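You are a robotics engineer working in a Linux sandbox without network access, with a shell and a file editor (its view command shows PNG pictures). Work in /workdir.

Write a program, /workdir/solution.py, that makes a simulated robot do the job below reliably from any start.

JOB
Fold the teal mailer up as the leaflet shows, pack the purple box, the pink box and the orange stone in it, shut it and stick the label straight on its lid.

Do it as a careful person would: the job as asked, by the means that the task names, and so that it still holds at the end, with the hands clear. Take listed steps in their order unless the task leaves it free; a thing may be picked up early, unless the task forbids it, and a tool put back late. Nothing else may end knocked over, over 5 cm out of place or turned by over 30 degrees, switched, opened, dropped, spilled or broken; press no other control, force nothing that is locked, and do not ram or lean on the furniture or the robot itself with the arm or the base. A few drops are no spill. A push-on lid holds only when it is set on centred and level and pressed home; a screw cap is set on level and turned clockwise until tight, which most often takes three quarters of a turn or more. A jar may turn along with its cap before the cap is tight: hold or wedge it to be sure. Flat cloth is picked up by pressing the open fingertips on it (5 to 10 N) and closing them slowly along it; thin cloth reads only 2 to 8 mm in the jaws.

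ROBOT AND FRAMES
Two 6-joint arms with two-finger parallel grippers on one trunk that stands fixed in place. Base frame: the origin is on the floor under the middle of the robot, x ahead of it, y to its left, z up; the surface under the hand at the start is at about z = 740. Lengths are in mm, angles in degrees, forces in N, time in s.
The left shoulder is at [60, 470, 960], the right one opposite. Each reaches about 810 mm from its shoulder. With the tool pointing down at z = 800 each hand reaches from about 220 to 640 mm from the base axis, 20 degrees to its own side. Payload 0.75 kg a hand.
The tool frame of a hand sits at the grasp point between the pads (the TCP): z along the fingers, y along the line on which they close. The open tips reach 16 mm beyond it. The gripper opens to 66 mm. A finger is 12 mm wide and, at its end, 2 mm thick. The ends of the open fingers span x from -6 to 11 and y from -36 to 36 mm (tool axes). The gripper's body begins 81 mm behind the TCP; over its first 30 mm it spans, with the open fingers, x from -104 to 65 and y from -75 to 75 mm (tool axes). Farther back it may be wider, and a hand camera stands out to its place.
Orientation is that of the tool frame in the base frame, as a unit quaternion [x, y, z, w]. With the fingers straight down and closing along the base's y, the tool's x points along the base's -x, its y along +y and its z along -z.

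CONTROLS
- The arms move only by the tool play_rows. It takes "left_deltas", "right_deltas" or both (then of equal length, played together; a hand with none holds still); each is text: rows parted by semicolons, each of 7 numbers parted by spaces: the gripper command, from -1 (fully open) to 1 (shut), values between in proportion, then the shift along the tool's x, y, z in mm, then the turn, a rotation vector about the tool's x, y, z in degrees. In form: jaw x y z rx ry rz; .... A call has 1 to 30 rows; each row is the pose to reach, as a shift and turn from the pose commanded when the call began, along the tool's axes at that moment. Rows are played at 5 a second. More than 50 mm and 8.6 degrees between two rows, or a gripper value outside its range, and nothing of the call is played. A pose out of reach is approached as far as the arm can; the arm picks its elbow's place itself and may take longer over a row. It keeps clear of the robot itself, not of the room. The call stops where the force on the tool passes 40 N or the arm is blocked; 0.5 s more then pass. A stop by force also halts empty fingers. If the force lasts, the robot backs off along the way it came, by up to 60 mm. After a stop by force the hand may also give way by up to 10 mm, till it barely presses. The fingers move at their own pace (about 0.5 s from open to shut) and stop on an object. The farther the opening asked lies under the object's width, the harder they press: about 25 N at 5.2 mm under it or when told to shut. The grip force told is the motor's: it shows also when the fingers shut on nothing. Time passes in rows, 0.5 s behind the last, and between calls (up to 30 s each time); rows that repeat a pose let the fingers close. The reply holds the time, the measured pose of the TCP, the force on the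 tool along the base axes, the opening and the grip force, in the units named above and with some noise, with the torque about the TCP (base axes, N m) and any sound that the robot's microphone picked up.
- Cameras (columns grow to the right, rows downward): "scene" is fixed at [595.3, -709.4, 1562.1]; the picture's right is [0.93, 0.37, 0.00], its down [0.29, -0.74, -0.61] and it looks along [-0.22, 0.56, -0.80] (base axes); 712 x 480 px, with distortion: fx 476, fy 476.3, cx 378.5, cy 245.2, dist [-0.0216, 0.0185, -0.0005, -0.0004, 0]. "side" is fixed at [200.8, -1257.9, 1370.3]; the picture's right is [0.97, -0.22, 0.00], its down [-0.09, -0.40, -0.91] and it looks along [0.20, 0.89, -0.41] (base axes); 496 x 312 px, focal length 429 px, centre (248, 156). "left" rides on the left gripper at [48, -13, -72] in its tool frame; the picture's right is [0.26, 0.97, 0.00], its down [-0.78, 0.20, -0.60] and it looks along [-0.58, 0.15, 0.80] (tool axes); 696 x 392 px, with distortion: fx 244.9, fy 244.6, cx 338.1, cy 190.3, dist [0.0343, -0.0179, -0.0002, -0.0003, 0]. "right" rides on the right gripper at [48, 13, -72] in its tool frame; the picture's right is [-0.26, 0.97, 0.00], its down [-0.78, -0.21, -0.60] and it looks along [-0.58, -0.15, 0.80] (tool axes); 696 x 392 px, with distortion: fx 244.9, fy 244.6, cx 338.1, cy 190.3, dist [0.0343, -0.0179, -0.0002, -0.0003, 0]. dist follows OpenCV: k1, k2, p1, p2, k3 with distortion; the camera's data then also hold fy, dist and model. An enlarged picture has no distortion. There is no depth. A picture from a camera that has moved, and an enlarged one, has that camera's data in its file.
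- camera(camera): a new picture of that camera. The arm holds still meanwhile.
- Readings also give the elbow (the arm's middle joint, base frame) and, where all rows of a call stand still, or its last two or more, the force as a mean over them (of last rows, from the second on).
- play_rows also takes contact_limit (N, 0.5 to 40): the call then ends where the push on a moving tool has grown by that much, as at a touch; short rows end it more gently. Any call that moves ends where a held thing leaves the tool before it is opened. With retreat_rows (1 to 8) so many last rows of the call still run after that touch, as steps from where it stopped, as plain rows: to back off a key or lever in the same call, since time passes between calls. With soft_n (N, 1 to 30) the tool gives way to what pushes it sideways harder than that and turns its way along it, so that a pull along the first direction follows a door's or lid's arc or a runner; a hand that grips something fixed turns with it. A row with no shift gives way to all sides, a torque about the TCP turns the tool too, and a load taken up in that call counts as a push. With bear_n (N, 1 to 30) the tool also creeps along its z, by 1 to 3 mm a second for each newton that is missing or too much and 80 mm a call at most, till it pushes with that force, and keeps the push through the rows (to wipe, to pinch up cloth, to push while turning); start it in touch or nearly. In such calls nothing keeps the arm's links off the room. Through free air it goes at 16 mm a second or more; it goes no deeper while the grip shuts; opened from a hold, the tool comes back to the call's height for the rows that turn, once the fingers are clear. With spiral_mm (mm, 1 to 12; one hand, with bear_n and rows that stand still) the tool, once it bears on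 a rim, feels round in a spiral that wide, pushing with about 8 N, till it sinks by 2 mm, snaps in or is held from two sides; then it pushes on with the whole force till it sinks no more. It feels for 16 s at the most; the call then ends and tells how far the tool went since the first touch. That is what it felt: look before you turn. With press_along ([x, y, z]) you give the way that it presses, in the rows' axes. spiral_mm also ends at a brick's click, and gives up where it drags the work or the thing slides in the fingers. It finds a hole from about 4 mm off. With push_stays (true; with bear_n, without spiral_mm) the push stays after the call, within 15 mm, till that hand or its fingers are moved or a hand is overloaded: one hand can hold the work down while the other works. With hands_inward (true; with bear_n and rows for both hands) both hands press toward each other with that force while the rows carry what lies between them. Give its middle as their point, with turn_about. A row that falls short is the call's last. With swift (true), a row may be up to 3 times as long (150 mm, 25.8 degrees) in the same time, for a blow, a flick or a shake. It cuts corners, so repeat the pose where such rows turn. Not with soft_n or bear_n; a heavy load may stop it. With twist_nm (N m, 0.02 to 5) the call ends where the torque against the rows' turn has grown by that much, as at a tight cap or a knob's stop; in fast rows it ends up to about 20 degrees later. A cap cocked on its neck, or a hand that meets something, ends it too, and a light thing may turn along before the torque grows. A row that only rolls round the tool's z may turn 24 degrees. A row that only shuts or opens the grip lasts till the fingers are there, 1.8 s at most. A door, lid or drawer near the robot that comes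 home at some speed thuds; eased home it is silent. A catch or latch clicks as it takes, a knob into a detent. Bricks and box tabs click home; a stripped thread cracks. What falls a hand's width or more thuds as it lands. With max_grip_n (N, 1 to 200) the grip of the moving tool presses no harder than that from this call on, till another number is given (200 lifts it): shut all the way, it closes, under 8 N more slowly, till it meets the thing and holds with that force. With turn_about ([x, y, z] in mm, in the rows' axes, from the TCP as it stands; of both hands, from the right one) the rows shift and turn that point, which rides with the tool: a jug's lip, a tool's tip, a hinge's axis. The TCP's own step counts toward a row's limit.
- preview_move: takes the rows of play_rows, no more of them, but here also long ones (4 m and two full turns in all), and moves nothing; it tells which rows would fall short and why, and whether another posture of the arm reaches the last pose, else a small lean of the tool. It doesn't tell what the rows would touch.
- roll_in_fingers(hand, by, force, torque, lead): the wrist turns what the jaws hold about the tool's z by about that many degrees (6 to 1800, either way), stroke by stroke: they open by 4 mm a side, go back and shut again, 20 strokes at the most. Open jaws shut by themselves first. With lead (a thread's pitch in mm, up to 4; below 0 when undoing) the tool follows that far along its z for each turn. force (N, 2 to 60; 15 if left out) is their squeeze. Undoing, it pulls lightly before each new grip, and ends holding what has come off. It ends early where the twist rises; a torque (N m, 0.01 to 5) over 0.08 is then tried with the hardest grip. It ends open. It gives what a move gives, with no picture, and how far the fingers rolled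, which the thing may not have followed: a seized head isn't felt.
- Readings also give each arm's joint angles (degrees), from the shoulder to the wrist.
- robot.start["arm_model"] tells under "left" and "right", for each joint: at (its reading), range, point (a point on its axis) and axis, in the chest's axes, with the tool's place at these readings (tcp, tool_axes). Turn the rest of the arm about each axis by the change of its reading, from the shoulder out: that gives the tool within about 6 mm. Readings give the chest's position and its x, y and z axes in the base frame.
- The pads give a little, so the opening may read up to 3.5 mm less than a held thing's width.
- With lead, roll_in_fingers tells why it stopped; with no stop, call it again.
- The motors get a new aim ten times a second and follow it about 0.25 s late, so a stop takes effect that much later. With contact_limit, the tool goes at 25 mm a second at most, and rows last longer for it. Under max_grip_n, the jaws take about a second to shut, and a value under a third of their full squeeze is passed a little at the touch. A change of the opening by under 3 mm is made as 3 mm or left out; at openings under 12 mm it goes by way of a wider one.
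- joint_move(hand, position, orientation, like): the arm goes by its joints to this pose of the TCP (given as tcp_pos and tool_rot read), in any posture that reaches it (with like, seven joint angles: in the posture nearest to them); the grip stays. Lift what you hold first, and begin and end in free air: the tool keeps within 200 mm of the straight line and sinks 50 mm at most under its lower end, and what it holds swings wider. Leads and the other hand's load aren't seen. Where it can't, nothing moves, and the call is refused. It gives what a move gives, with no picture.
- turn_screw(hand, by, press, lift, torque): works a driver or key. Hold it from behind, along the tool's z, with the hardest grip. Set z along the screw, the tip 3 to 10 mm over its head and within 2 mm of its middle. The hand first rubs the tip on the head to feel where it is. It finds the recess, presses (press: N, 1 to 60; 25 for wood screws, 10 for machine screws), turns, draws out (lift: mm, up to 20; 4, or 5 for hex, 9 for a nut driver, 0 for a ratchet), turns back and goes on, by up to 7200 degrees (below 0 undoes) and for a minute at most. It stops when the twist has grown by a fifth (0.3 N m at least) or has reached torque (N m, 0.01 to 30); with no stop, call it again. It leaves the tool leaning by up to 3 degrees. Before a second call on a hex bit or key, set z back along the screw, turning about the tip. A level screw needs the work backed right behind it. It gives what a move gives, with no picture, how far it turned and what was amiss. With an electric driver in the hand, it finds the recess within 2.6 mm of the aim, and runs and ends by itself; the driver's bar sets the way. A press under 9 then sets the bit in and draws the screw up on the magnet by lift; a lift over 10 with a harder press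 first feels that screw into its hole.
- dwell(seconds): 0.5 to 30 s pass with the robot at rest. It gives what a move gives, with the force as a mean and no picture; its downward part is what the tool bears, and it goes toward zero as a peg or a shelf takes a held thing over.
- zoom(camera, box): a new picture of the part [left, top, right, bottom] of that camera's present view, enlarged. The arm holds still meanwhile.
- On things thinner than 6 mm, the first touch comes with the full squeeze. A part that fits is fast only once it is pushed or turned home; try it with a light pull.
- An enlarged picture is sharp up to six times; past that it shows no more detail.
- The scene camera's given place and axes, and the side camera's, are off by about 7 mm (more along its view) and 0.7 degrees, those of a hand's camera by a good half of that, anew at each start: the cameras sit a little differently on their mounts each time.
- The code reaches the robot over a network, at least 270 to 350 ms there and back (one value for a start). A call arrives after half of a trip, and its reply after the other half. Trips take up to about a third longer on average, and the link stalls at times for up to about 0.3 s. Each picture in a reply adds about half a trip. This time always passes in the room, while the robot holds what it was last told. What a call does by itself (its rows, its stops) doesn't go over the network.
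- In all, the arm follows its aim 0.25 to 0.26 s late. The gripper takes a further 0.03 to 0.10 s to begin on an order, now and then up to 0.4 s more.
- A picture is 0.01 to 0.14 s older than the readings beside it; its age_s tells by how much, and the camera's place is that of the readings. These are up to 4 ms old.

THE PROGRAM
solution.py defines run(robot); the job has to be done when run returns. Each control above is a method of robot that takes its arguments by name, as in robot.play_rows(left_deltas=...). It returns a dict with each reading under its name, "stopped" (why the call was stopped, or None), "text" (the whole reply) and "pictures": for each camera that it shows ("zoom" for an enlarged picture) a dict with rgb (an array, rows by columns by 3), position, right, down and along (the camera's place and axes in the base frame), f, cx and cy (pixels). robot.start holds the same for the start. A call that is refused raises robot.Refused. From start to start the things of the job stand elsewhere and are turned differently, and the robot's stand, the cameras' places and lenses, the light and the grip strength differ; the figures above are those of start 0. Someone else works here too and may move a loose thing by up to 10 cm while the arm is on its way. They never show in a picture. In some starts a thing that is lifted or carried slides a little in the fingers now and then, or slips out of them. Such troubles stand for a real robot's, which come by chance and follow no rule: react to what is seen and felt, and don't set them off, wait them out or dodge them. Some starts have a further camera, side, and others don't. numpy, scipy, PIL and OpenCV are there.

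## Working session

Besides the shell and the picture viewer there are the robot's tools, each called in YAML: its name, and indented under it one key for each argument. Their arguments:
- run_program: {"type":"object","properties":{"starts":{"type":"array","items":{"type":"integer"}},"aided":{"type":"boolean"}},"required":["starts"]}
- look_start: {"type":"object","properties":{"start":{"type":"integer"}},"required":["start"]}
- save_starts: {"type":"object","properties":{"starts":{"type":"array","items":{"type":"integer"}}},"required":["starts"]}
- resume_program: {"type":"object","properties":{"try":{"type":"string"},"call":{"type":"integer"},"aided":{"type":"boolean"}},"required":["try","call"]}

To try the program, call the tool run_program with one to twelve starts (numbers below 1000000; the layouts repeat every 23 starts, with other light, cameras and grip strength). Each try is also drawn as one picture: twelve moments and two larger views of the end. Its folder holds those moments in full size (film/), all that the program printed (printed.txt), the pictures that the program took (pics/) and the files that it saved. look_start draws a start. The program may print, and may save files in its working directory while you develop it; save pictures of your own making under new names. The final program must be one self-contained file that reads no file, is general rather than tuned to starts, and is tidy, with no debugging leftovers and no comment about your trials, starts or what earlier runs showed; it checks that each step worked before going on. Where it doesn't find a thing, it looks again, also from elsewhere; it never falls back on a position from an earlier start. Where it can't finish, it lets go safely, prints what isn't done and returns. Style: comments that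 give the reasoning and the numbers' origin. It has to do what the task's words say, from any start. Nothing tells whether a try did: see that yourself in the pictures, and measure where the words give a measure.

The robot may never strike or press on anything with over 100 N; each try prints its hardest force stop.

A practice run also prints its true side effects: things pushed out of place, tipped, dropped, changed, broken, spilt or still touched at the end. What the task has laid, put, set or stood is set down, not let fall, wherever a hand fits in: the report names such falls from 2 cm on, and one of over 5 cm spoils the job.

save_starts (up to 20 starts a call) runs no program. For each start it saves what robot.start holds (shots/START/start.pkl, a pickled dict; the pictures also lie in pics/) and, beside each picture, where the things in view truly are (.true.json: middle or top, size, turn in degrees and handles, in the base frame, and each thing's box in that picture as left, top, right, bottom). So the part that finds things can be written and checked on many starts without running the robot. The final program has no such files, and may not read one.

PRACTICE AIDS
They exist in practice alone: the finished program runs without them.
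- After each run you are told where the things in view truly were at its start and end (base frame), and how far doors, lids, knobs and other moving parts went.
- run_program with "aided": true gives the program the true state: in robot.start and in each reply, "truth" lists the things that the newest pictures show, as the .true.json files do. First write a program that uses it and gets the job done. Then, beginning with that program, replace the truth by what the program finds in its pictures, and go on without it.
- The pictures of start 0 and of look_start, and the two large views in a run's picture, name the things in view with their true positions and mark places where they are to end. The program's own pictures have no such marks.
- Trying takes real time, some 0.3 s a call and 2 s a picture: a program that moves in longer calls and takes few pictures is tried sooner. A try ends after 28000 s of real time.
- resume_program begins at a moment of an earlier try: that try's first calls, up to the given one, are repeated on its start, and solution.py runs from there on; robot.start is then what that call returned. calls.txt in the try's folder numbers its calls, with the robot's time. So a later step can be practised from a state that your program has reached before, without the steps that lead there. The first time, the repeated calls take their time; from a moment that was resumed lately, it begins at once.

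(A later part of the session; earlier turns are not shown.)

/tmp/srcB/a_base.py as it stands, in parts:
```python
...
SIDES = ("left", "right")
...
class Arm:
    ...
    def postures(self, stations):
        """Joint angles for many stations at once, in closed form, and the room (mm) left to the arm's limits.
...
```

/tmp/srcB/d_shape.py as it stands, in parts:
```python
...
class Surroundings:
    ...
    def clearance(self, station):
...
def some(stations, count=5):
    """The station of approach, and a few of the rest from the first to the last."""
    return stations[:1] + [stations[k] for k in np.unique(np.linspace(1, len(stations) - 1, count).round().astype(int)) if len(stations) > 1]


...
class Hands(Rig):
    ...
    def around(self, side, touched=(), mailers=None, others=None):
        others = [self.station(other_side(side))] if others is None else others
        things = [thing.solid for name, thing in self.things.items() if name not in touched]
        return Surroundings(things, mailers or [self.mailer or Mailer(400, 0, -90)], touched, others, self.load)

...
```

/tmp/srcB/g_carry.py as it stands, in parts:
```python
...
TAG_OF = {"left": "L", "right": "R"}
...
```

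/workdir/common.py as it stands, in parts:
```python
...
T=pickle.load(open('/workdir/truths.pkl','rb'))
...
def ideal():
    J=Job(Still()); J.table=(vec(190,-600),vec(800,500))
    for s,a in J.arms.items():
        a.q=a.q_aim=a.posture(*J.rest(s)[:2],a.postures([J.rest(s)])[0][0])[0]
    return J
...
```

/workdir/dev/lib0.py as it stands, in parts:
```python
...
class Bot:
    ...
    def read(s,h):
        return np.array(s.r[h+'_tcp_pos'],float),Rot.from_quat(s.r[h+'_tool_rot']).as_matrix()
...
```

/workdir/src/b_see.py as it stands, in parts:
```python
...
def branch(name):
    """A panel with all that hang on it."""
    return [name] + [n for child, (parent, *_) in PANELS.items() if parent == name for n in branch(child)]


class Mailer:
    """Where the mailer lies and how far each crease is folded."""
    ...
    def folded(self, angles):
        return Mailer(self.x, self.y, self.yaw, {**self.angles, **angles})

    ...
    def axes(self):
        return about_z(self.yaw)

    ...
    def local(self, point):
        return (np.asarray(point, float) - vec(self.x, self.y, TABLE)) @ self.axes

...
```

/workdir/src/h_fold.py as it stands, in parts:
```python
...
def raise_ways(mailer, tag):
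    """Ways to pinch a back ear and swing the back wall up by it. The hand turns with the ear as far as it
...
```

```bash
cd /workdir && cat src/a_base.py; cat common.py
```

```text
import itertools
import re
from functools import partial

import cv2
import numpy as np
from scipy.optimize import least_squares
from scipy.spatial import ConvexHull
from scipy.spatial.transform import Rotation

TABLE = 740.0
SIDES = ("left", "right")
UP = np.array([0.0, 0.0, 1.0])
SHUT, OPEN = 1.0, -1.0


class Trouble(Exception):
    """A step has not worked."""


# ---------------------------------------------------------------- geometry

def vec(*v):
    return np.array(v, float)


def unit(v):
    v = np.asarray(v, float)
    return v / (np.linalg.norm(v) + 1e-12)


def cross(a, b):
    return np.array([a[1] * b[2] - a[2] * b[1], a[2] * b[0] - a[0] * b[2], a[0] * b[1] - a[1] * b[0]])


def sind(a):
    return np.sin(np.radians(a))


def cosd(a):
    return np.cos(np.radians(a))


def wrap(a, period=360.0):
    return (a + period / 2) % period - period / 2


def turned(v):
    """Rotation matrix of a rotation vector in degrees."""
    return cv2.Rodrigues(np.radians(np.asarray(v, float)))[0]


def turn_of(R):
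    """Rotation vector, in degrees, of a rotation matrix."""
    return Rotation.from_matrix(R).as_rotvec(degrees=True)


def about_z(a):
    return turned([0, 0, a])


def nearest_rotation(M):
    u, _, v = np.linalg.svd(M)
    return u @ v


def tool_axes(z, y):
    """Tool orientation with the fingers along z that close as nearly along y as they can."""
    z = unit(z)
    y = unit(np.asarray(y, float) - z * np.dot(y, z))
    return np.column_stack([cross(y, z), y, z])


def jaw_for(opening):
    return float(np.clip(1 - opening / 33.0, -1, 1))


# ---------------------------------------------------------------- arms

TIP = vec(2.3, 0, 16)            # the middle of the fingertips' ends in the tool frame
JOINTS = [0, 1, 3, 4, 5, 6]      # of the seven angles that are read, the third is a dummy

# What lies between the motors' readings and the true hand, and how large it may be (one sigma):
# joint zeros, play taken up by the load, play taken up by the last motion, the arm's foot
# (shift, turn), and the camera's seat on the hand (shift, turn).
ZERO, LOAD_PLAY, MOVE_PLAY, FOOT, SEAT = slice(0, 6), slice(6, 12), slice(12, 18), slice(18, 24), slice(24, 30)
ERROR_SIGMA = vec(1.5, 1.5, 1.5, 2.5, 3, 3, 0.01, 0.01, 0.01, 0.4, 0.4, 0.4, 0.3, 0.1, 0.1, 0.2, 0.2, 0.2,
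                  10, 10, 10, 0.3, 0.3, 0.5, 4, 4, 4, 0.4, 0.4, 0.4)


# How hard each joint pushes per radian that it is held off its command (N m), from the force readings.
STIFFNESS = vec(60, 270, 260, 20, 70, 20)
# A joint comes to rest this many degrees off its command: SAG for each N m of the arm's weight on it, and
# FRICTION, with 0.06 more for each N m, against its last motion. Fitted to readings after free moves.
SAG = vec(0, 0.134, 0.135, 0.7, 0.4, 0)
FRICTION = vec(0.11, 0.3, 0.25, 0.13, 0.22, 0.17)


def other_side(side):
    return SIDES[side == "left"]


class Arm:
    """One arm's kinematics, its calibration, and what was last commanded and read."""

    def __init__(self, side, start):
        self.side = side
        self.sign = 1 if side == "left" else -1
        model = start["arm_model"][side]
        chest = np.array(start["chest position"], float)
        self.home = np.array(model["at"], float)[JOINTS]
        self.points = np.array(model["point"], float)[JOINTS] + chest
        self.axes = np.array([unit(a) for a in np.array(model["axis"], float)[JOINTS]])
        self.limits = np.array(model["range"], float)[JOINTS] + [3, -3]
        self.home_tcp = np.array(model["tcp"], float) + chest
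        self.home_axes = nearest_rotation(np.array(model["tool_axes"], float).T)
        self.error = np.zeros(30)
        self.way = np.zeros(6)                   # the direction in which each joint last moved
        self.extra_lead = np.zeros((2, 6))       # learnt on top of sag and friction, moving down and moving up
        self.stops = []                          # postures in which the arm was stopped short, to be shunned
        self.q = self.home.copy()
        self.take(start)
        self.command = (self.tcp, self.tcp_axes)
        self.q_command = self.q.copy()
        self.q_aim = self.q.copy()
        self.jaw = jaw_for(self.opening)
        self.lens = vec(48.2, -12.8 * self.sign, -72.3)      # the hand camera in the tool frame
        self.lens_axes = nearest_rotation(np.array([[0.2564, -0.7758, -0.5765], [0.9665, 0.2058, 0.153], [0, -0.5965, 0.8026]]))
        if side == "right":
            self.lens_axes = np.diag([1, -1, 1]) @ self.lens_axes @ np.diag([-1, 1, 1])

    def chain(self, q):
        """TCP, tool axes, and each joint's point and axis."""
        R, t = np.eye(3), np.zeros(3)
        points, axes = np.empty((6, 3)), np.empty((6, 3))
        for i in range(6):
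            points[i], axes[i] = R @ self.points[i] + t, R @ self.axes[i]
            R = R @ turned(self.axes[i] * (q[i] - self.home[i]))
            t = points[i] - R @ self.points[i]
        return R @ self.home_tcp + t, R @ self.home_axes, points, axes

    def load_signs(self, q):
        """Which way the hand's weight pushes each joint (a soft sign of its torque)."""
        tcp, R, points, axes = self.chain(q)
        centre = tcp - 110 * R[:, 2] - 10 * R[:, 0]
        return np.tanh((np.cross(centre - points, -UP) * axes).sum(1) / 12)

    def lead(self, q, way):
        """How far the command has to lie beyond the joint angles q, for joints that move this way."""
        tcp, R, points, axes = self.chain(q)
        # Upper arm, forearm and hand: the last joint that carries each, its weight in N, and its middle.
        parts = ((1, 8, (points[1] + points[2]) / 2), (2, 8, (points[2] + points[4]) / 2), (5, 10, tcp - R @ vec(10, 0, 110)))
        torque = sum((np.cross(middle - points, -UP) * axes).sum(1) * weight / 1000 * (np.arange(6) <= last) for last, weight, middle in parts)
        return way * (FRICTION + 0.06 * np.abs(torque)) - SAG * torque + np.where(way > 0, self.extra_lead[1], self.extra_lead[0])

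    def true_pose(self, q, error=None, way=None, load=None):
        e = self.error if error is None else error
        way = self.way if way is None else way
        load = self.load_signs(q) if load is None else load
        tcp, R = self.chain(q + e[ZERO] + e[LOAD_PLAY] * load - e[MOVE_PLAY] * way)[:2]
        foot = turned(e[FOOT][3:])
        return self.points[0] + foot @ (tcp - self.points[0]) + e[FOOT][:3], foot @ R

    def solve(self, tcp, R, q):
        """Joint angles near q at which the readings would give this pose, and the miss in mm."""
        q = np.array(q, float)
        for _ in range(40):
            t, Q, points, axes = self.chain(q)
            miss = np.r_[tcp - t, 200 * cv2.Rodrigues(R @ Q.T)[0].ravel()]
            if np.abs(miss).max() < 0.05:
                break
            J = np.vstack([np.cross(axes, t - points).T, 200 * axes.T])
            step = np.degrees(np.linalg.solve(J.T @ J + 20 * np.eye(6), J.T @ miss))
            before, q = q, np.clip(q + step * min(1, 20 / np.abs(step).max()), *self.limits.T)
            if np.abs(q - before).max() < 0.002:
                break
        return q, float(np.linalg.norm(miss))

    def solve_true(self, tcp, R, q):
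        """Readings near q at which the hand truly has this pose."""
        e = self.error
        foot = turned(e[FOOT][3:])
        tcp = self.points[0] + foot.T @ (tcp - e[FOOT][:3] - self.points[0])
        q, miss = self.solve(tcp, foot.T @ R, q + e[ZERO])
        return q - e[ZERO] - e[LOAD_PLAY] * self.load_signs(q), miss

    def take(self, reply):
        side = self.side
        self.tcp = np.array(reply[side + "_tcp_pos"], float)
        self.tcp_axes = Rotation.from_quat(reply[side + "_tool_rot"]).as_matrix()
        self.force = np.array(reply[side + "_ft_force"], float)
        self.opening = float(reply[side + "_opening"])
        # The pose is read more finely than the joint angles are.
        q = self.solve(self.tcp, self.tcp_axes, np.array(reply[side + "_joint angles"], float)[JOINTS])[0]
        self.way = np.clip(self.way + (q - self.q) / 0.3 * (np.abs(q - self.q) > 0.06), -1, 1)
        self.q = q

    def camera_pose(self, q, error=None, way=None, load=None):
        seat = (self.error if error is None else error)[SEAT]
        tcp, R = self.true_pose(q, error, way, load)
        return tcp + R @ (self.lens + seat[:3]), R @ turned(seat[3:]) @ self.lens_axes

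    def tip(self):
        """Where the point between the fingertips truly is, and the tool's axes."""
        tcp, R = self.true_pose(self.q)
        return tcp + R @ TIP, R

    def aim(self):
        """Where the fingertips were last sent."""
        tcp, R = self.true_pose(self.q_aim, way=np.zeros(6))
        return tcp + R @ TIP, R

    def posture(self, tip, R, q=None):
        return self.solve_true(tip - R @ TIP, R, self.q if q is None else q)

    def postures(self, stations):
        """Joint angles for many stations at once, in closed form, and the room (mm) left to the arm's limits.

        The shoulder, elbow and wrist bend in one upright plane, and the wrist's three axes meet in a point."""
        tcp, R0, (_, shoulder, elbow, _, wrist, _), _ = self.chain(vec(0, 0, 90, 0, 0, 0))
        a, b = np.linalg.norm(elbow - shoulder), np.linalg.norm(wrist - elbow)
        crook = np.arctan2(*(elbow - shoulder)[::2])
        R = np.array([s[1] for s in stations])
        x, y, h = (np.array([s[0] for s in stations]) - R @ (TIP + R0.T @ (tcp - wrist)) - self.error[FOOT][:3] - shoulder).T
        span = np.sqrt(x * x + y * y + h * h)
        bend = np.arccos(np.clip((span ** 2 - a * a - b * b) / (2 * a * b), -1, 1))
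        heading, upper = np.arctan2(y, x), np.arctan2(np.hypot(x, y), h) - np.arctan2(b * np.sin(bend), a + b * np.cos(bend))
        forearm = Rotation.from_euler("ZY", np.c_[heading, upper + bend - np.pi / 2])
        hand = (forearm.inv() * Rotation.from_matrix(R @ R0.T)).as_euler("XYX")
        mirror = vec(-self.sign, 1, 1, -self.sign, 1, -self.sign)
        q = np.degrees(np.c_[heading, upper - crook, bend + crook, hand]) * mirror - self.error[ZERO]
        # A degree at a joint counts as 3 mm. The wrist must stay bent, or its two rolling joints would spin.
        room = 3 * np.minimum(np.minimum(q - self.limits[:, 0], self.limits[:, 1] - q)[:, [0, 1, 3, 4, 5]].min(1), q[:, 4] - 10)
        return q, np.minimum(room, np.minimum(a + b - 4 - span, span - 170))

    def pushing(self, station, force):
        """The station to aim at so that the tips, held back at this one, push with the force."""
        q = self.posture(*station[:2], self.q_aim)[0]
        tcp, R, points, axes = self.chain(q)
        bend = np.degrees(np.cross(axes, tcp + R @ TIP - points) @ force / 1000 / STIFFNESS)
        tcp, R = self.true_pose(np.clip(q + bend, *(self.limits + [3, -3]).T), way=np.zeros(6))
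        return (tcp + R @ TIP, R) + tuple(station[2:])


class Rig:
    """The robot, moved in true fingertip poses."""

    def __init__(self, robot):
        self.robot = robot
        self.arms = {side: Arm(side, robot.start) for side in SIDES}
        self.reply = robot.start
        self.load = None         # what a hand is carrying, as a solid about its fingertips
        self.clicks = 0

    def call(self, name, **arguments):
        self.reply = getattr(self.robot, name)(**arguments)
        if "left_tcp_pos" in self.reply:
            for arm in self.arms.values():
                arm.take(self.reply)
        self.clicks += str(self.reply.get("heard")).count("click")
        return self.reply

    def joint_path(self, arm, stations, step, turn, glide):
        """Joint angles and jaw, row by row, through stations (tip, axes[, jaw]) on straight lines.

        The jaw takes its new value as the hand sets out for a station, or glides to it on the way."""
        (tip, R), q, jaw, rows = arm.aim(), arm.q_aim, arm.jaw, []
        for station in stations:
            goal, Q = np.asarray(station[0], float), station[1]
            before, jaw = jaw, station[2] if len(station) > 2 else jaw
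            swing, spread = turn_of(R.T @ Q), (jaw - before) * glide
            n = max(1, int(np.ceil(max(np.linalg.norm(goal - tip) / step, np.linalg.norm(swing) / turn, 33 * abs(spread) / step) - 0.01)))
            for f in np.arange(1, n + 1) / n:
                q, miss = arm.posture(tip + (goal - tip) * f, R @ turned(swing * f), q)
                if miss > 6:
                    raise Trouble(f"the {arm.side} hand cannot reach {np.round(goal)}")
                rows.append((q, jaw - spread * (1 - f)))
            tip, R = goal, Q
        return rows

    def go(self, side, stations, step=30.0, turn=6.0, settle=False, glide=False, **options):
        """Lead a hand's fingertips through stations."""
        self.play(side, self.joint_path(self.arms[side], stations, step, turn, glide), settle, **options)

    def anchor(self, side):
        """Rows count from the last command, which no reading tells. In free air a move by the joints sets it anew."""
        arm = self.arms[side]
        tcp, R = arm.command
        like = np.zeros(7)
        like[JOINTS] = arm.q_command
        try:
            self.call("joint_move", hand=side, position=tcp.tolist(), orientation=Rotation.from_matrix(R).as_quat().tolist(), like=like.tolist())
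        except self.robot.Refused:
            pass

    def play(self, side, path, settle=False, from_reading=False, free=True, **options):
        """Play a joint path, leading each joint by what its friction will cost. In free air that lead is learnt on."""
        arm, commands = self.arms[side], []
        last = arm.q - arm.error[MOVE_PLAY] * arm.way if from_reading else arm.q_aim
        lead, way, run = arm.q_command - last, np.zeros(6), np.zeros(6)
        for q, jaw in path:
            change = q - last
            moving = np.abs(change) > 0.06
            run = np.where(moving, np.where(np.sign(change) == way, run, 0) + np.abs(change), run)
            way = np.where(moving, np.sign(change), way)
            last = np.where(moving, q, last)
            lead = np.where(moving, arm.lead(q, way) + arm.error[MOVE_PLAY] * way, lead)
            commands.append((q, last + lead, jaw))
        self.send(arm, commands, options)
        if free:
            way *= run > 1.5
            surprise = np.clip(arm.q_command - arm.q - arm.lead(arm.q, way), -0.5, 0.5)
            arm.extra_lead += 0.12 * surprise * np.array([way < 0, way > 0])
        if settle and np.linalg.norm(arm.tip()[0] - arm.aim()[0]) > 1.2:
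            self.play(side, path[-1:], from_reading=True)

    @staticmethod
    def within_limits(arm, commands):
        """Rows as (aim, command, jaw, TCP, axes), split where a step would pass 50 mm or 8.6 degrees."""
        rows = [(arm.q_aim, arm.q_command, arm.jaw, *arm.command)]
        for aim, command, jaw in commands:
            old_aim, old, _, old_tcp, old_R = rows[-1]
            tcp, R = arm.chain(command)[:2]
            swing = turn_of(old_R.T @ R)
            parts = int(np.ceil(max(1, np.linalg.norm(tcp - old_tcp) / 44, np.linalg.norm(swing) / 7.6)))
            rows += [(old_aim + f * (aim - old_aim), old + f * (command - old), jaw, old_tcp + f * (tcp - old_tcp), old_R @ turned(f * swing))
                     for f in np.arange(1, parts + 1) / parts]
        return rows[1:]

    def send(self, arm, commands, options):
        """Play rows of (aim, command, jaw), 30 at a call."""
        other = self.arms[other_side(arm.side)]
        resting = (other.q_aim, other.q_command, other.jaw)
        while commands:
            rows, (tcp, R) = self.within_limits(arm, commands), arm.command
            text = "; ".join(" ".join(f"{v:.3f}" for v in np.r_[jaw, R.T @ (p - tcp), turn_of(R.T @ Q)]) for _, _, jaw, p, Q in rows[:30])
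            arm.q_aim, arm.q_command, arm.jaw, *arm.command = rows[:30][-1]
            reply = self.call("play_rows", **{arm.side + "_deltas": text}, **options)
            short = [each for each in self.arms.values() if reply["stopped"] or f"{each.side} hand out of reach" in reply["text"]]
            for each in short:
                # The robot has set its command back to where the tool was, and the arm has sagged from there.
                each.q_aim, each.q_command = each.q.copy(), each.q + each.lead(each.q, np.zeros(6))
                each.command = each.chain(each.q_command)[:2]
                self.anchor(each.side)
            # Card that slides between half-open jaws counts as a lost load. That is no reason to stop.
            slipped = re.search(r"stopped in row (\d+)[^:]*: the held thing left", reply["text"])
            if short and (self.load or not slipped):
                arm.stops.append(arm.q)
                raise Trouble(f"the {arm.side} arm stopped short: {reply['stopped'] or 'out of reach'}")
            if slipped:
                self.send(other, [resting], {})
            commands = [row[:3] for row in rows[min(int(slipped[1]), len(rows) - 1) if slipped else 30:]]
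import pickle,sys,glob,os,subprocess,time
_cwd=os.getcwd(); os.chdir('/tmp')
exec(compile(''.join(open(f).read() for f in sorted(glob.glob('/workdir/src/[a-z]_*.py'))),'sol','exec')); os.chdir(_cwd); LOG=sys.stdout; DRY=True
T=pickle.load(open('/workdir/truths.pkl','rb'))
def load(f): return _unpack(pickle.load(open(f,'rb')))
def sheet(ims,cols,w=None):
    ims=[np.nan_to_num(i).clip(0,255).astype(np.uint8) for i in ims]; ims=[np.dstack([i]*3) if i.ndim==2 else i for i in ims]
    h0,w0=ims[0].shape[:2]; w=w or w0; h=h0*w//w0
    ims=[cv2.resize(i,(w,h),interpolation=cv2.INTER_AREA) for i in ims]; ims+=[ims[0]*0]*(-len(ims)%cols)
    cv2.imwrite('/workdir/m.png',np.vstack([np.hstack(ims[k:k+cols]) for k in range(0,len(ims),cols)])[...,::-1])
def drawn(v,m):
    im=v.rgb.copy()
    for n,(R,t) in m.frames().items(): cv2.polylines(im,[np.round(np.clip(v.project(np.c_[PANELS[n][3],np.zeros(len(PANELS[n][3]))]@R.T+t),-2000,2000)*8).astype(np.int32)],True,(255,0,0),1,cv2.LINE_AA,3)
    return im
class Still:
    Refused=RuntimeError; start=pickle.load(open('/workdir/shots/22/start.pkl','rb'))
def ideal():
    J=Job(Still()); J.table=(vec(190,-600),vec(800,500))
    for s,a in J.arms.items():
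        a.q=a.q_aim=a.posture(*J.rest(s)[:2],a.postures([J.rest(s)])[0][0])[0]
    return J
def fmt(v): return f"{'--' if np.isinf(v) else int(v):>4}"
ROOMS=pickle.load(open('/workdir/rooms2.pkl','rb'))
def layout(L):
    J=ideal(); t=T[L]; m=t['teal mailer']; J.mailer=Mailer(*m['centre'][:2],m['yaw']); mid,near,far=ROOMS[L]; J.table=(vec(*near),vec(800,far))
    J.things={n:Thing(t[n]['centre'],t[n]['yaw']+90*('stone' in n),s) for n,s in GOODS.items()}
    l=J.things['label']=Thing((*t['label']['centre'][:2],FEED-3),t['label']['yaw'],(*LABEL,8)); J.things['feeder']=feeder_of(l)
    foot=vec(mid[0]-88,mid[1],TABLE); lf=Thing((*mid,872),-90,(426,200,265))
    lf.solid=Solid([[foot+lf.axes@vec(*c,z) for c in oblong(213,y,188)] for y,z in ((-12,0),(122,268))]); J.things['leaflet']=lf
    return J
def plan_view(J,extra=(),k=0.6):
    im=np.full((int(750*k),int(1300*k),3),255,np.uint8); P=lambda p: np.round(np.c_[(600-p[:,1])*k,(880-p[:,0])*k]).astype(np.int32)
    n,f=J.table; cv2.polylines(im,[P(np.array([n,(n[0],f[1]),f,(f[0],n[1])]))],True,(150,150,150))
    for nm,t in J.things.items(): cv2.polylines(im,[cv2.convexHull(P(t.solid.points))],True,(255,120,0) if nm in GOODS else (0,0,0),2)
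    for m in [J.mailer,*extra]:
        for nm,(R,t) in m.frames().items(): cv2.polylines(im,[P(np.c_[PANELS[nm][3],np.zeros(len(PANELS[nm][3]))]@R.T+t)],True,(0,150,150) if m is J.mailer else (0,0,255))
    return im
```

```bash
cd /workdir && cat src/b_things.py | sed -n 1,110p; cat > /tmp/t.py <<'E'
exec(open('/workdir/common.py').read())
J=ideal()
A={'back ear L':86,'back ear R':86,'front':76,'front ear L':86,'front ear R':86,'outer L':35,'outer R':35}
m=J.mailer=Mailer(380,30,-90).folded(A)
for side in SIDES:
    W=list(raise_ways(m,TAG_OF[side])); print(side,len(W))
    ar=J.around(side,branch('back'),[m],[])
    for c,st in W:
        q,room=J.arms[side].postures(st)
        print(round(c),room.min().round(),[round(ar.clearance(s)) for s in some(st)], m.local(st[1][0]).round(), (m.axes.T@st[1][1][:,2]).round(2),m.local(st[-1][0]).round(),(m.axes.T@st[-1][1][:,2]).round(2))
E
python3 /tmp/t.py
```

```text
# ---------------------------------------------------------------- finding things

GOODS = {"orange stone": (83, 53, 18), "pink box": (78, 40, 16), "purple box": (118, 28, 16)}
HUES = {"orange stone": (0.36, -0.36), "pink box": (0.46, 0.20), "purple box": (0.21, 0.42)}     # log of red and blue over green
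LABEL = vec(100, 92)
FEED = TABLE + 75        # the height at which the feeder offers the label
WHOLE_TABLE = ((150, -750), (800, 650))
FOUND = 0.25             # a match that scores less is chance


def oblong(x, y0, y1=None):
    y0, y1 = (-y0, y0) if y1 is None else (y0, y1)
    return np.array([(-x, y0), (x, y0), (x, y1), (-x, y1)], float)


def oval(x, y):
    return np.array([(x * cosd(a), y * sind(a)) for a in range(0, 360, 15)])


def region(middle, radius):
    return middle[:2] - radius, middle[:2] + radius


def level_grid(area, cell, z):
    """Points of a level plane: rows run along x, columns along y."""
    return np.stack(np.meshgrid(*[np.arange(a, b, cell) for a, b in zip(*area)], [z], indexing="ij"), -1)[:, :, 0].astype(float)


def vote(values):
    """The mean of what the views say (1 for, -1 against), drawn towards 0 where few say anything."""
    values = np.nan_to_num(values)
    return values.sum(0) / ((values != 0).sum(0) + 0.2)


def match(evidence, patterns, area, yaws, cell):
    """Lay patterns of (weight, outline) parts at every place and turn on the evidence, a function of level points.

    Returns the score of the pattern that fits worst, which is 1 for a perfect match, the place and the turn."""
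    half = int(max(np.linalg.norm(outline, axis=1).max() for pattern in patterns for _, outline in pattern) / cell) + 1
    points = level_grid((np.subtract(area[0], half * cell), np.add(area[1], half * cell)), cell, 0)
    image, best = evidence(points).astype(np.float32), (-np.inf, None, None)
    for yaw in yaws:
        scores = []
        for pattern in patterns:
            template = np.zeros((2 * half + 1,) * 2, np.float32)
            for weight, outline in pattern:
                corners = (outline @ about_z(yaw)[:2, :2].T)[:, ::-1] / cell + half
                cv2.fillPoly(template, [np.round(16 * corners).astype(np.int32)], weight, shift=4)
            scores.append(cv2.matchTemplate(image, template, cv2.TM_CCORR) / np.abs(template).sum())
        score = np.min(scores, 0)
        row, column = np.unravel_index(score.argmax(), score.shape)
        if score[row, column] > best[0]:
            best = (score[row, column], points[row + half, column + half, :2], wrap(yaw))
    return best


def match_finely(evidence, patterns, area, period):
    """Search with all patterns, then settle the place with the first."""
    score, place, yaw = match(evidence, patterns, area, range(0, period, 6), 4)
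    return score, *match(evidence, patterns[:1], region(place, 7), yaw + np.arange(-8, 8.1, 0.5), 0.7)[1:]


def find_blank(views):
    """Search every place and turn for the flat blank. Returns it and how well it matched."""
    def evidence(points):
        return vote([view.seen(np.where(view.teal > 0.13, 1.0, -1.0 * (view.red > 75)), points + UP * (TABLE + CARD)) for view in views])

    outlines = [outline for *_, outline in PANELS.values()]
    pattern = [(-1, o + 14 * np.sign(o - o.mean(0))) for o in outlines] + [(1, o) for o in outlines]
    score, place, yaw = match(evidence, [pattern], WHOLE_TABLE, range(0, 360, 4), 5)
    return Mailer(*place, yaw), score


def coloured(view, name):
    """From -1 to 1: whether each pixel has this thing's colour. Its white print is filled in."""
    hue = unit(HUES[name])
    along, across = view.hue @ hue, np.abs(view.hue @ (hue[1], -hue[0]))
    has = np.where(across < 0.36 * along + 0.02, np.clip(along / 0.12 - 2, -1, 1), -1).astype(np.float32)
    stroke = 2 * int(900 / (view.p[2] - TABLE)) + 1      # pixels that span 7 mm
    hidden = view.blind & (view.fingers | (view.bright < 60))
    return cv2.morphologyEx(has, cv2.MORPH_CLOSE, np.ones((stroke, stroke))) * ~hidden


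def find_goods(views, name, area=WHOLE_TABLE, base=TABLE):
    """Where one of the goods lies, and how well it matched."""
    length, width, height = GOODS[name]
    shape, heights = (oval, (0.3, 0.7)) if "stone" in name else (oblong, (0, 1))
    images = [coloured(view, name) for view in views]

    def evidence(points):
        # A point is under the thing where both the thing's foot and its top there have its colour.
        return vote([np.minimum(*(view.seen(image, points + UP * (base + height * h)) for h in heights)) for view, image in zip(views, images)])

    pattern = [(-1, shape(length / 2 + 6, width / 2 + 6)), (1, shape(length / 2, width / 2)), (0.3, shape(length / 2 - 6, width / 2 - 6))]
    score, place, yaw = match_finely(evidence, [pattern], area, 180)
    return Thing((*place, base + height / 2), yaw, GOODS[name]), score


def find_label(view, area):
    """Where the white label lies on its dark feeder, and how well it matched."""
    light = np.where(view.fingers, 0, np.clip(np.log((view.bright + 1) / 170) / 0.35, -1.5, 1.5))

    def evidence(points):
        return np.nan_to_num(view.seen(light, points + UP * FEED))

    # The feeder shows 10 mm wide on both sides of the label and 50 mm behind it. Each side has to stand out against it.
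    sides = [[(-1, oblong(3.5, -8, 46) + (s * 55, 0)), (1, oblong(3.5, -8, 46) + (s * 45, 0))] for s in (1, -1)]
    back = [(-1, oblong(46, 50, 80)), (1, oblong(46, 12, 42))]
left 27
4 8.0 [51, 21, 23, 22, 19, -1] [-92.  80.  28.] [ 0.1 -0.3 -0.9] [-91.  21.  23.] [ 0.   0.5 -0.9]
0 8.0 [51, 21, 23, 22, 11, -1] [-92.  80.  28.] [ 0.1 -0.3 -0.9] [-91.  23.  24.] [ 0.   0.6 -0.8]
2 8.0 [51, 21, 23, 22, 8, -3] [-92.  80.  28.] [ 0.1 -0.3 -0.9] [-91.  24.  25.] [ 0.   0.8 -0.6]
2 4.0 [59, 21, 26, 24, 0, -4] [-92.  80.  28.] [ 0.1 -0.3 -0.9] [-91.  24.  25.] [ 0.   0.8 -0.6]
10 42.0 [49, 21, 22, 22, 19, -1] [-92.  81.  28.] [ 0.1 -0.2 -1. ] [-91.  21.  23.] [ 0.   0.5 -0.9]
2 42.0 [49, 21, 22, 17, 11, -1] [-92.  81.  28.] [ 0.1 -0.2 -1. ] [-91.  23.  24.] [ 0.   0.6 -0.8]
2 42.0 [49, 21, 22, 17, 2, -3] [-92.  81.  28.] [ 0.1 -0.2 -1. ] [-91.  24.  25.] [ 0.   0.8 -0.6]
2 39.0 [53, 23, 28, 12, -8, -4] [-92.  81.  28.] [ 0.1 -0.2 -1. ] [-91.  24.  25.] [ 0.   0.8 -0.6]
14 62.0 [43, 20, 22, 22, 19, -1] [-92.  83.  27.] [ 0.1 -0.  -1. ] [-91.  21.  23.] [ 0.   0.5 -0.9]
8 61.0 [43, 20, 22, 10, 11, -1] [-92.  83.  27.] [ 0.1 -0.  -1. ] [-91.  23.  24.] [ 0.   0.6 -0.8]
4 61.0 [43, 20, 22, 2, 2, -3] [-92.  83.  27.] [ 0.1 -0.  -1. ] [-91.  24.  25.] [ 0.   0.8 -0.6]
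4 61.0 [51, 24, 20, 0, -8, -4] [-92.  83.  27.] [ 0.1 -0.  -1. ] [-91.  24.  25.] [ 0.   0.8 -0.6]
20 61.0 [41, 18, 17, 22, 19, -1] [-92.  85.  28.] [ 0.1  0.2 -1. ] [-91.  21.  23.] [ 0.   0.5 -0.9]
12 60.0 [41, 18, 4, 10, 11, -1] [-92.  85.  28.] [ 0.1  0.2 -1. ] [-91.  23.  24.] [ 0.   0.6 -0.8]
10 60.0 [41, 18, 4, -3, 2, -3] [-92.  85.  28.] [ 0.1  0.2 -1. ] [-91.  24.  25.] [ 0.   0.8 -0.6]
10 60.0 [48, 23, 8, -6, -8, -4] [-92.  85.  28.] [ 0.1  0.2 -1. ] [-91.  24.  25.] [ 0.   0.8 -0.6]
24 60.0 [38, 16, 17, 22, 19, -1] [-92.  86.  28.] [ 0.1  0.3 -0.9] [-91.  21.  23.] [ 0.   0.5 -0.9]
18 59.0 [38, 16, 0, 10, 11, -1] [-92.  86.  28.] [ 0.1  0.3 -0.9] [-91.  23.  24.] [ 0.   0.6 -0.8]
14 59.0 [38, 16, -11, -3, 2, -3] [-92.  86.  28.] [ 0.1  0.3 -0.9] [-91.  24.  25.] [ 0.   0.8 -0.6]
14 60.0 [45, 21, -5, -6, -8, -4] [-92.  86.  28.] [ 0.1  0.3 -0.9] [-91.  24.  25.] [ 0.   0.8 -0.6]
30 59.0 [34, 3, 17, 22, 19, -1] [-92.  88.  29.] [ 0.1  0.5 -0.9] [-91.  21.  23.] [ 0.   0.5 -0.9]
22 59.0 [34, 3, 0, 10, 11, -1] [-92.  88.  29.] [ 0.1  0.5 -0.9] [-91.  23.  24.] [ 0.   0.6 -0.8]
20 59.0 [34, 3, -14, -3, 2, -3] [-92.  88.  29.] [ 0.1  0.5 -0.9] [-91.  24.  25.] [ 0.   0.8 -0.6]
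20 59.0 [42, 16, -8, -6, -8, -4] [-92.  88.  29.] [ 0.1  0.5 -0.9] [-91.  24.  25.] [ 0.   0.8 -0.6]
28 60.0 [30, -15, 0, 10, 11, -1] [-92.  89.  30.] [ 0.1  0.6 -0.8] [-91.  23.  24.] [ 0.   0.6 -0.8]
24 60.0 [30, -15, -14, -3, 2, -3] [-92.  89.  30.] [ 0.1  0.6 -0.8] [-91.  24.  25.] [ 0.   0.8 -0.6]
24 60.0 [27, 4, -8, -6, -8, -4] [-92.  89.  30.] [ 0.1  0.6 -0.8] [-91.  24.  25.] [ 0.   0.8 -0.6]
right 27
4 -32.0 [51, 21, 23, 23, 19, -1] [92. 80. 28.] [-0.1 -0.3 -0.9] [91. 21. 23.] [-0.   0.5 -0.9]
0 -32.0 [51, 21, 23, 23, 11, -1] [92. 80. 28.] [-0.1 -0.3 -0.9] [91. 23. 24.] [-0.   0.6 -0.8]
2 -33.0 [59, 21, 26, 24, 0, -4] [92. 80. 28.] [-0.1 -0.3 -0.9] [91. 24. 25.] [-0.   0.8 -0.6]
2 -32.0 [51, 21, 23, 23, 8, -3] [92. 80. 28.] [-0.1 -0.3 -0.9] [91. 24. 25.] [-0.   0.8 -0.6]
10 5.0 [49, 21, 22, 23, 19, -1] [92. 81. 28.] [-0.1 -0.2 -1. ] [91. 21. 23.] [-0.   0.5 -0.9]
2 5.0 [49, 21, 22, 17, 11, -1] [92. 81. 28.] [-0.1 -0.2 -1. ] [91. 23. 24.] [-0.   0.6 -0.8]
2 1.0 [53, 23, 28, 12, -8, -4] [92. 81. 28.] [-0.1 -0.2 -1. ] [91. 24. 25.] [-0.   0.8 -0.6]
2 5.0 [49, 21, 22, 17, 2, -3] [92. 81. 28.] [-0.1 -0.2 -1. ] [91. 24. 25.] [-0.   0.8 -0.6]
14 37.0 [43, 20, 22, 23, 19, -1] [92. 83. 27.] [-0.1  0.  -1. ] [91. 21. 23.] [-0.   0.5 -0.9]
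8 37.0 [43, 20, 22, 10, 11, -1] [92. 83. 27.] [-0.1  0.  -1. ] [91. 23. 24.] [-0.   0.6 -0.8]
4 34.0 [51, 24, 20, 0, -8, -4] [92. 83. 27.] [-0.1  0.  -1. ] [91. 24. 25.] [-0.   0.8 -0.6]
4 37.0 [43, 20, 22, 2, 2, -3] [92. 83. 27.] [-0.1  0.  -1. ] [91. 24. 25.] [-0.   0.8 -0.6]
20 53.0 [41, 18, 17, 23, 19, -1] [92. 85. 28.] [-0.1  0.2 -1. ] [91. 21. 23.] [-0.   0.5 -0.9]
12 53.0 [41, 18, 4, 10, 11, -1] [92. 85. 28.] [-0.1  0.2 -1. ] [91. 23. 24.] [-0.   0.6 -0.8]
10 51.0 [48, 23, 8, -6, -8, -4] [92. 85. 28.] [-0.1  0.2 -1. ] [91. 24. 25.] [-0.   0.8 -0.6]
10 53.0 [41, 18, 4, -3, 2, -3] [92. 85. 28.] [-0.1  0.2 -1. ] [91. 24. 25.] [-0.   0.8 -0.6]
24 63.0 [38, 16, 17, 23, 19, -1] [92. 86. 28.] [-0.1  0.3 -0.9] [91. 21. 23.] [-0.   0.5 -0.9]
18 63.0 [38, 16, 0, 10, 11, -1] [92. 86. 28.] [-0.1  0.3 -0.9] [91. 23. 24.] [-0.   0.6 -0.8]
14 62.0 [45, 21, -5, -6, -8, -4] [92. 86. 28.] [-0.1  0.3 -0.9] [91. 24. 25.] [-0.   0.8 -0.6]
14 63.0 [38, 16, -11, -3, 2, -3] [92. 86. 28.] [-0.1  0.3 -0.9] [91. 24. 25.] [-0.   0.8 -0.6]
30 67.0 [34, 3, 17, 23, 19, -1] [92. 88. 29.] [-0.1  0.5 -0.9] [91. 21. 23.] [-0.   0.5 -0.9]
22 67.0 [34, 3, 0, 10, 11, -1] [92. 88. 29.] [-0.1  0.5 -0.9] [91. 23. 24.] [-0.   0.6 -0.8]
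20 67.0 [42, 16, -8, -6, -8, -4] [92. 88. 29.] [-0.1  0.5 -0.9] [91. 24. 25.] [-0.   0.8 -0.6]
20 67.0 [34, 3, -14, -3, 2, -3] [92. 88. 29.] [-0.1  0.5 -0.9] [91. 24. 25.] [-0.   0.8 -0.6]
28 67.0 [30, -15, 0, 10, 11, -1] [92. 89. 30.] [-0.1  0.6 -0.8] [91. 23. 24.] [-0.   0.6 -0.8]
24 66.0 [27, 4, -8, -6, -8, -4] [92. 89. 30.] [-0.1  0.6 -0.8] [91. 24. 25.] [-0.   0.8 -0.6]
24 65.0 [30, -15, -14, -3, 2, -3] [92. 89. 30.] [-0.1  0.6 -0.8] [91. 24. 25.] [-0.   0.8 -0.6]
```

```bash
cd /workdir && diff /tmp/srcB/h_fold.py src/h_fold.py | grep '^<' | head -120; sed -n '/^PANELS/,/^def card_points/p' src/b_see.py
```

```text
< # How far each crease is bent so that it springs back to where it is wanted: the front wall and the
< # ears upright, the sides half way up, the wings just past square.
< PEAKS = {"front": 164, "front ear": 160, "back ear": 164, "outer": 82, "wing": 172}
<         yield ((30 - lean) / 2 + abs(slant) / 5 + edge.aside / 6,
<     """Ways to hold the front wall, leaning out just enough for its ears to swing clear of the floor."""
<         yield cost, stations + [carried(stations[1], "front", mailer, mailer.folded({"front": 85}))]
<     """Ways to pinch a back ear and swing the back wall up by it, as far as the hand can lean."""
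<     normal = mailer.frames()[name][0][:, 2]
<     lid = card_points(mailer, branch("lid"))
<     for spot, lean, roll in itertools.product(((111, 95), (120, 86)), range(-20, 31, 7), (0, 180)):
<         grip = (mailer.on(name, TAGS[tag] * spot[0], spot[1]), R, jaw_for(36))
<         if hand_distance(grip, lid) >= 8:
<             for end in {min(89, start + gain) for gain in range(30, 71, 6)}:
<                 arc = [carried(grip, name, mailer, mailer.folded({"back": start + f * (end - start), name: mailer.angles[name] * (1 - f) + 88 * f}))
<                        for f in np.linspace(0, 1, 9)[1:]]
<                 yield 2 * max(0, 48 - end) if start < 20 else 2 * (89 - end) + 40 * (end < 89), [backed(grip, 55), grip] + arc
< def swung_by(mailer, stations):
<     """The mailer once a hand has swung its back wall through these stations."""
<     return mailer.folded({"back": mailer.angles["back"] + turn_of(stations[-1][1] @ stations[1][1].T) @ mailer.axes[:, 0]})
< def roll_stations(mailer, tag, slant, lean, roll):
<     """The inner fingertip pushes the side up, over and down inside; the outer one comes down behind the wall."""
<     out = s * mailer.axes[:, 0]
<     def inner_tip(total, lean, depth=0):
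<         R = leaning(out, lean, s * slant)
<         return mailer.at(s * x, 0, z) + normal * (CARD / 2 + reach), R
<     pad, R = inner_tip(0, lean, 14)
<     stations += [station(*inner_tip(total, lean), opening) for total, opening in ((20, 45), (40, 66), (60, 66), (80, 66), (100, 66))]
<     for total, spare in ((115, 8), (127, 1), (140, 0), (152, 0), (162, 0)):
<         pad, R = inner_tip(total, np.interp(total, [115, 162], [lean, 4]))
<         stations.append(station(pad, R, min(66, (95 + spare - s * mailer.local(pad)[0]) / (R[:, 1] @ out))))
<     stations += [(mailer.at(s * 90, 0, 18), leaning(out, lean, s * slant, roll), SHUT) for lean in (4, 8, -4)]
<         yield abs(slant - 16) / 4 + abs(lean - 12) / 4, roll_stations(mailer, tag, slant, lean, roll)
<     def press_ways(self, side, mailer):
<         for x, y, (out, lean), roll in itertools.product((-65, -35, 0, 35, 65), (-20, 31), leans, (0, 90, -90)):
<             self.press(holder, press, edge.out * edge.width / 80 - UP * (12 + edge.width / 18))
<     def plan_raise(self, mailer, side, others=()):
<         return self.best(side, raise_ways(mailer, TAG_OF[side]), self.around(side, [*branch("back"), *GOODS], [mailer], list(others)))
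<     def plan_tray(self, mailer, first):
<         """The cost of raising the back wall, beginning with this hand, and of rolling both sides after that."""
<         total, side, held = 0, first, []
<         while mailer.angles["back"] < 86 or not held:
<             cost, stations = self.plan_raise(mailer, side, held)
<             if stations is None:
<                 return np.inf, first
<             total, side, held, mailer = total + cost, other_side(side), stations[-1:], swung_by(mailer, stations)
<         for side in (side, other_side(side)):
<             total += self.plan_roll(mailer, side, held)[0]
<             mailer = rolled(mailer, TAG_OF[side])
<             cost, stations = self.plan_wall(mailer, side, wall_ways(mailer, TAG_OF[side]), held)
<             total, held = total + cost + self.plan_wall(mailer, side, seat_ways(mailer, TAG_OF[side], -20), held)[0], (stations or [])[-1:]
<         return total, first
< 
<     def raise_back(self, side):
<         """Hand over hand, as no hand can lean through a right angle. Returns the hand that ends up holding the wall."""
<         self.park(other_side(side))
<         for turn in range(4):
<             stations = self.plan_raise(self.mailer, side, [self.station(other_side(side))])[1]
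<             if stations is None:
<                 break
<             above, grip, *arc = stations
<             self.take_hold(side, above, grip)
<             if turn:
<                 self.let_go(other_side(side))
<                 self.park(other_side(side))
<             self.go(side, [self.arms[side].pushing(s, -2 * UP) for s in arc], turn=5, free=False)
<             self.mailer = swung_by(self.mailer, stations)
<             upright = self.mailer.angles["back"] > 86
<             if upright:
<                 self.bear_down(side, 8)
<             self.locate(sides=[other_side(side)])
<             if upright:
<                 return side
<             side = other_side(side)
<         raise Trouble("the back wall does not come upright")
<             first, = self.staged(lambda mailer: cheapest(self.plan_tray(mailer, side) for side in SIDES), "raise the walls", 75)
<             holder = self.raise_back(first)
PANELS = panels()


def rim_samples():
    """For each panel, points every 4 mm round it, their outward normals, and whether the edge is cut there or creased."""
    found = {}
    for name, (_, _, _, outline) in PANELS.items():
        turn = np.sign(cv2.contourArea(outline.astype(np.float32), True))
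        points, normals = [], []
        for a, b in zip(outline, np.roll(outline, -1, 0)):
            length = np.linalg.norm(b - a)
            if length >= 7:
                along = (b - a) / length
                for t in np.linspace(2.5, length - 2.5, max(1, int(length / 4))):
                    points.append(np.r_[a + along * t, 0])
                    normals.append(vec(along[1], -along[0], 0) * turn)
        creases = [(at, way) for other, (parent, at, way, _) in PANELS.items() if parent and name in (parent, other)]
        found[name] = np.array(points), np.array(normals), np.all([np.abs((points - at) @ way) > 2 for at, way in creases], axis=0)
    return found


RIMS = rim_samples()


def branch(name):
    """A panel with all that hang on it."""
    return [name] + [n for child, (parent, *_) in PANELS.items() if parent == name for n in branch(child)]


class Mailer:
    """Where the mailer lies and how far each crease is folded."""

    def __init__(self, x, y, yaw, angles=None):
        self.x, self.y, self.yaw = x, y, yaw
        self.angles = dict(angles or {name: 0.0 for name in PANELS if name != "floor"})

    def copy(self, **changes):
        made = Mailer(self.x, self.y, self.yaw, self.angles)
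        made.__dict__.update(changes)
        return made

    def folded(self, angles):
        return Mailer(self.x, self.y, self.yaw, {**self.angles, **angles})

    @property
    def axes(self):
        return about_z(self.yaw)

    def at(self, x, y, z):
        """A point of the box's frame (z above the table) in the robot's frame."""
        return self.axes @ vec(x, y, z) + vec(self.x, self.y, TABLE)

    def local(self, point):
        return (np.asarray(point, float) - vec(self.x, self.y, TABLE)) @ self.axes

    def frames(self):
        """For each panel the rotation and shift that take the flat blank's mid-plane to its place."""
        frames = {"floor": (self.axes, vec(self.x, self.y, TABLE + CARD / 2))}
        for name, (parent, crease, way, _) in PANELS.items():
            if parent:
                R, t = frames[parent]
                fold = turned(cross(way, UP) * self.angles[name])
                frames[name] = (R @ fold, t + R @ (crease - fold @ crease))
        return frames

    def on(self, name, x, y, z=0.0):
        """Where the blank's point (x, y) on this panel is, z off its mid-plane towards the inner face."""
        R, t = self.frames()[name]
        return R @ vec(x, y, z) + t


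def inside(outline, points):
    """Which of the 2D points lie in the polygon."""
    a, b = outline, np.roll(outline, -1, 0)
    x, y = points[:, :1], points[:, 1:2]
    straddles = (a[:, 1] > y) != (b[:, 1] > y)
    with np.errstate(divide="ignore", invalid="ignore"):
        beyond = x < a[:, 0] + (y - a[:, 1]) * (b[:, 0] - a[:, 0]) / (b[:, 1] - a[:, 1])
    return (straddles & beyond).sum(1) % 2 == 1


def surface_samples(name):
    outline = PANELS[name][3]
    grid = np.stack(np.meshgrid(*[np.arange(a + 8, b, 18) for a, b in zip(outline.min(0), outline.max(0))]), -1).reshape(-1, 2)
    grid = grid[inside(outline, grid)]
    return np.vstack([RIMS[name][0][::2], np.c_[grid, np.zeros(len(grid))]])


SURFACES = {name: surface_samples(name) for name in PANELS}


def card_points(mailer, names=PANELS):
```

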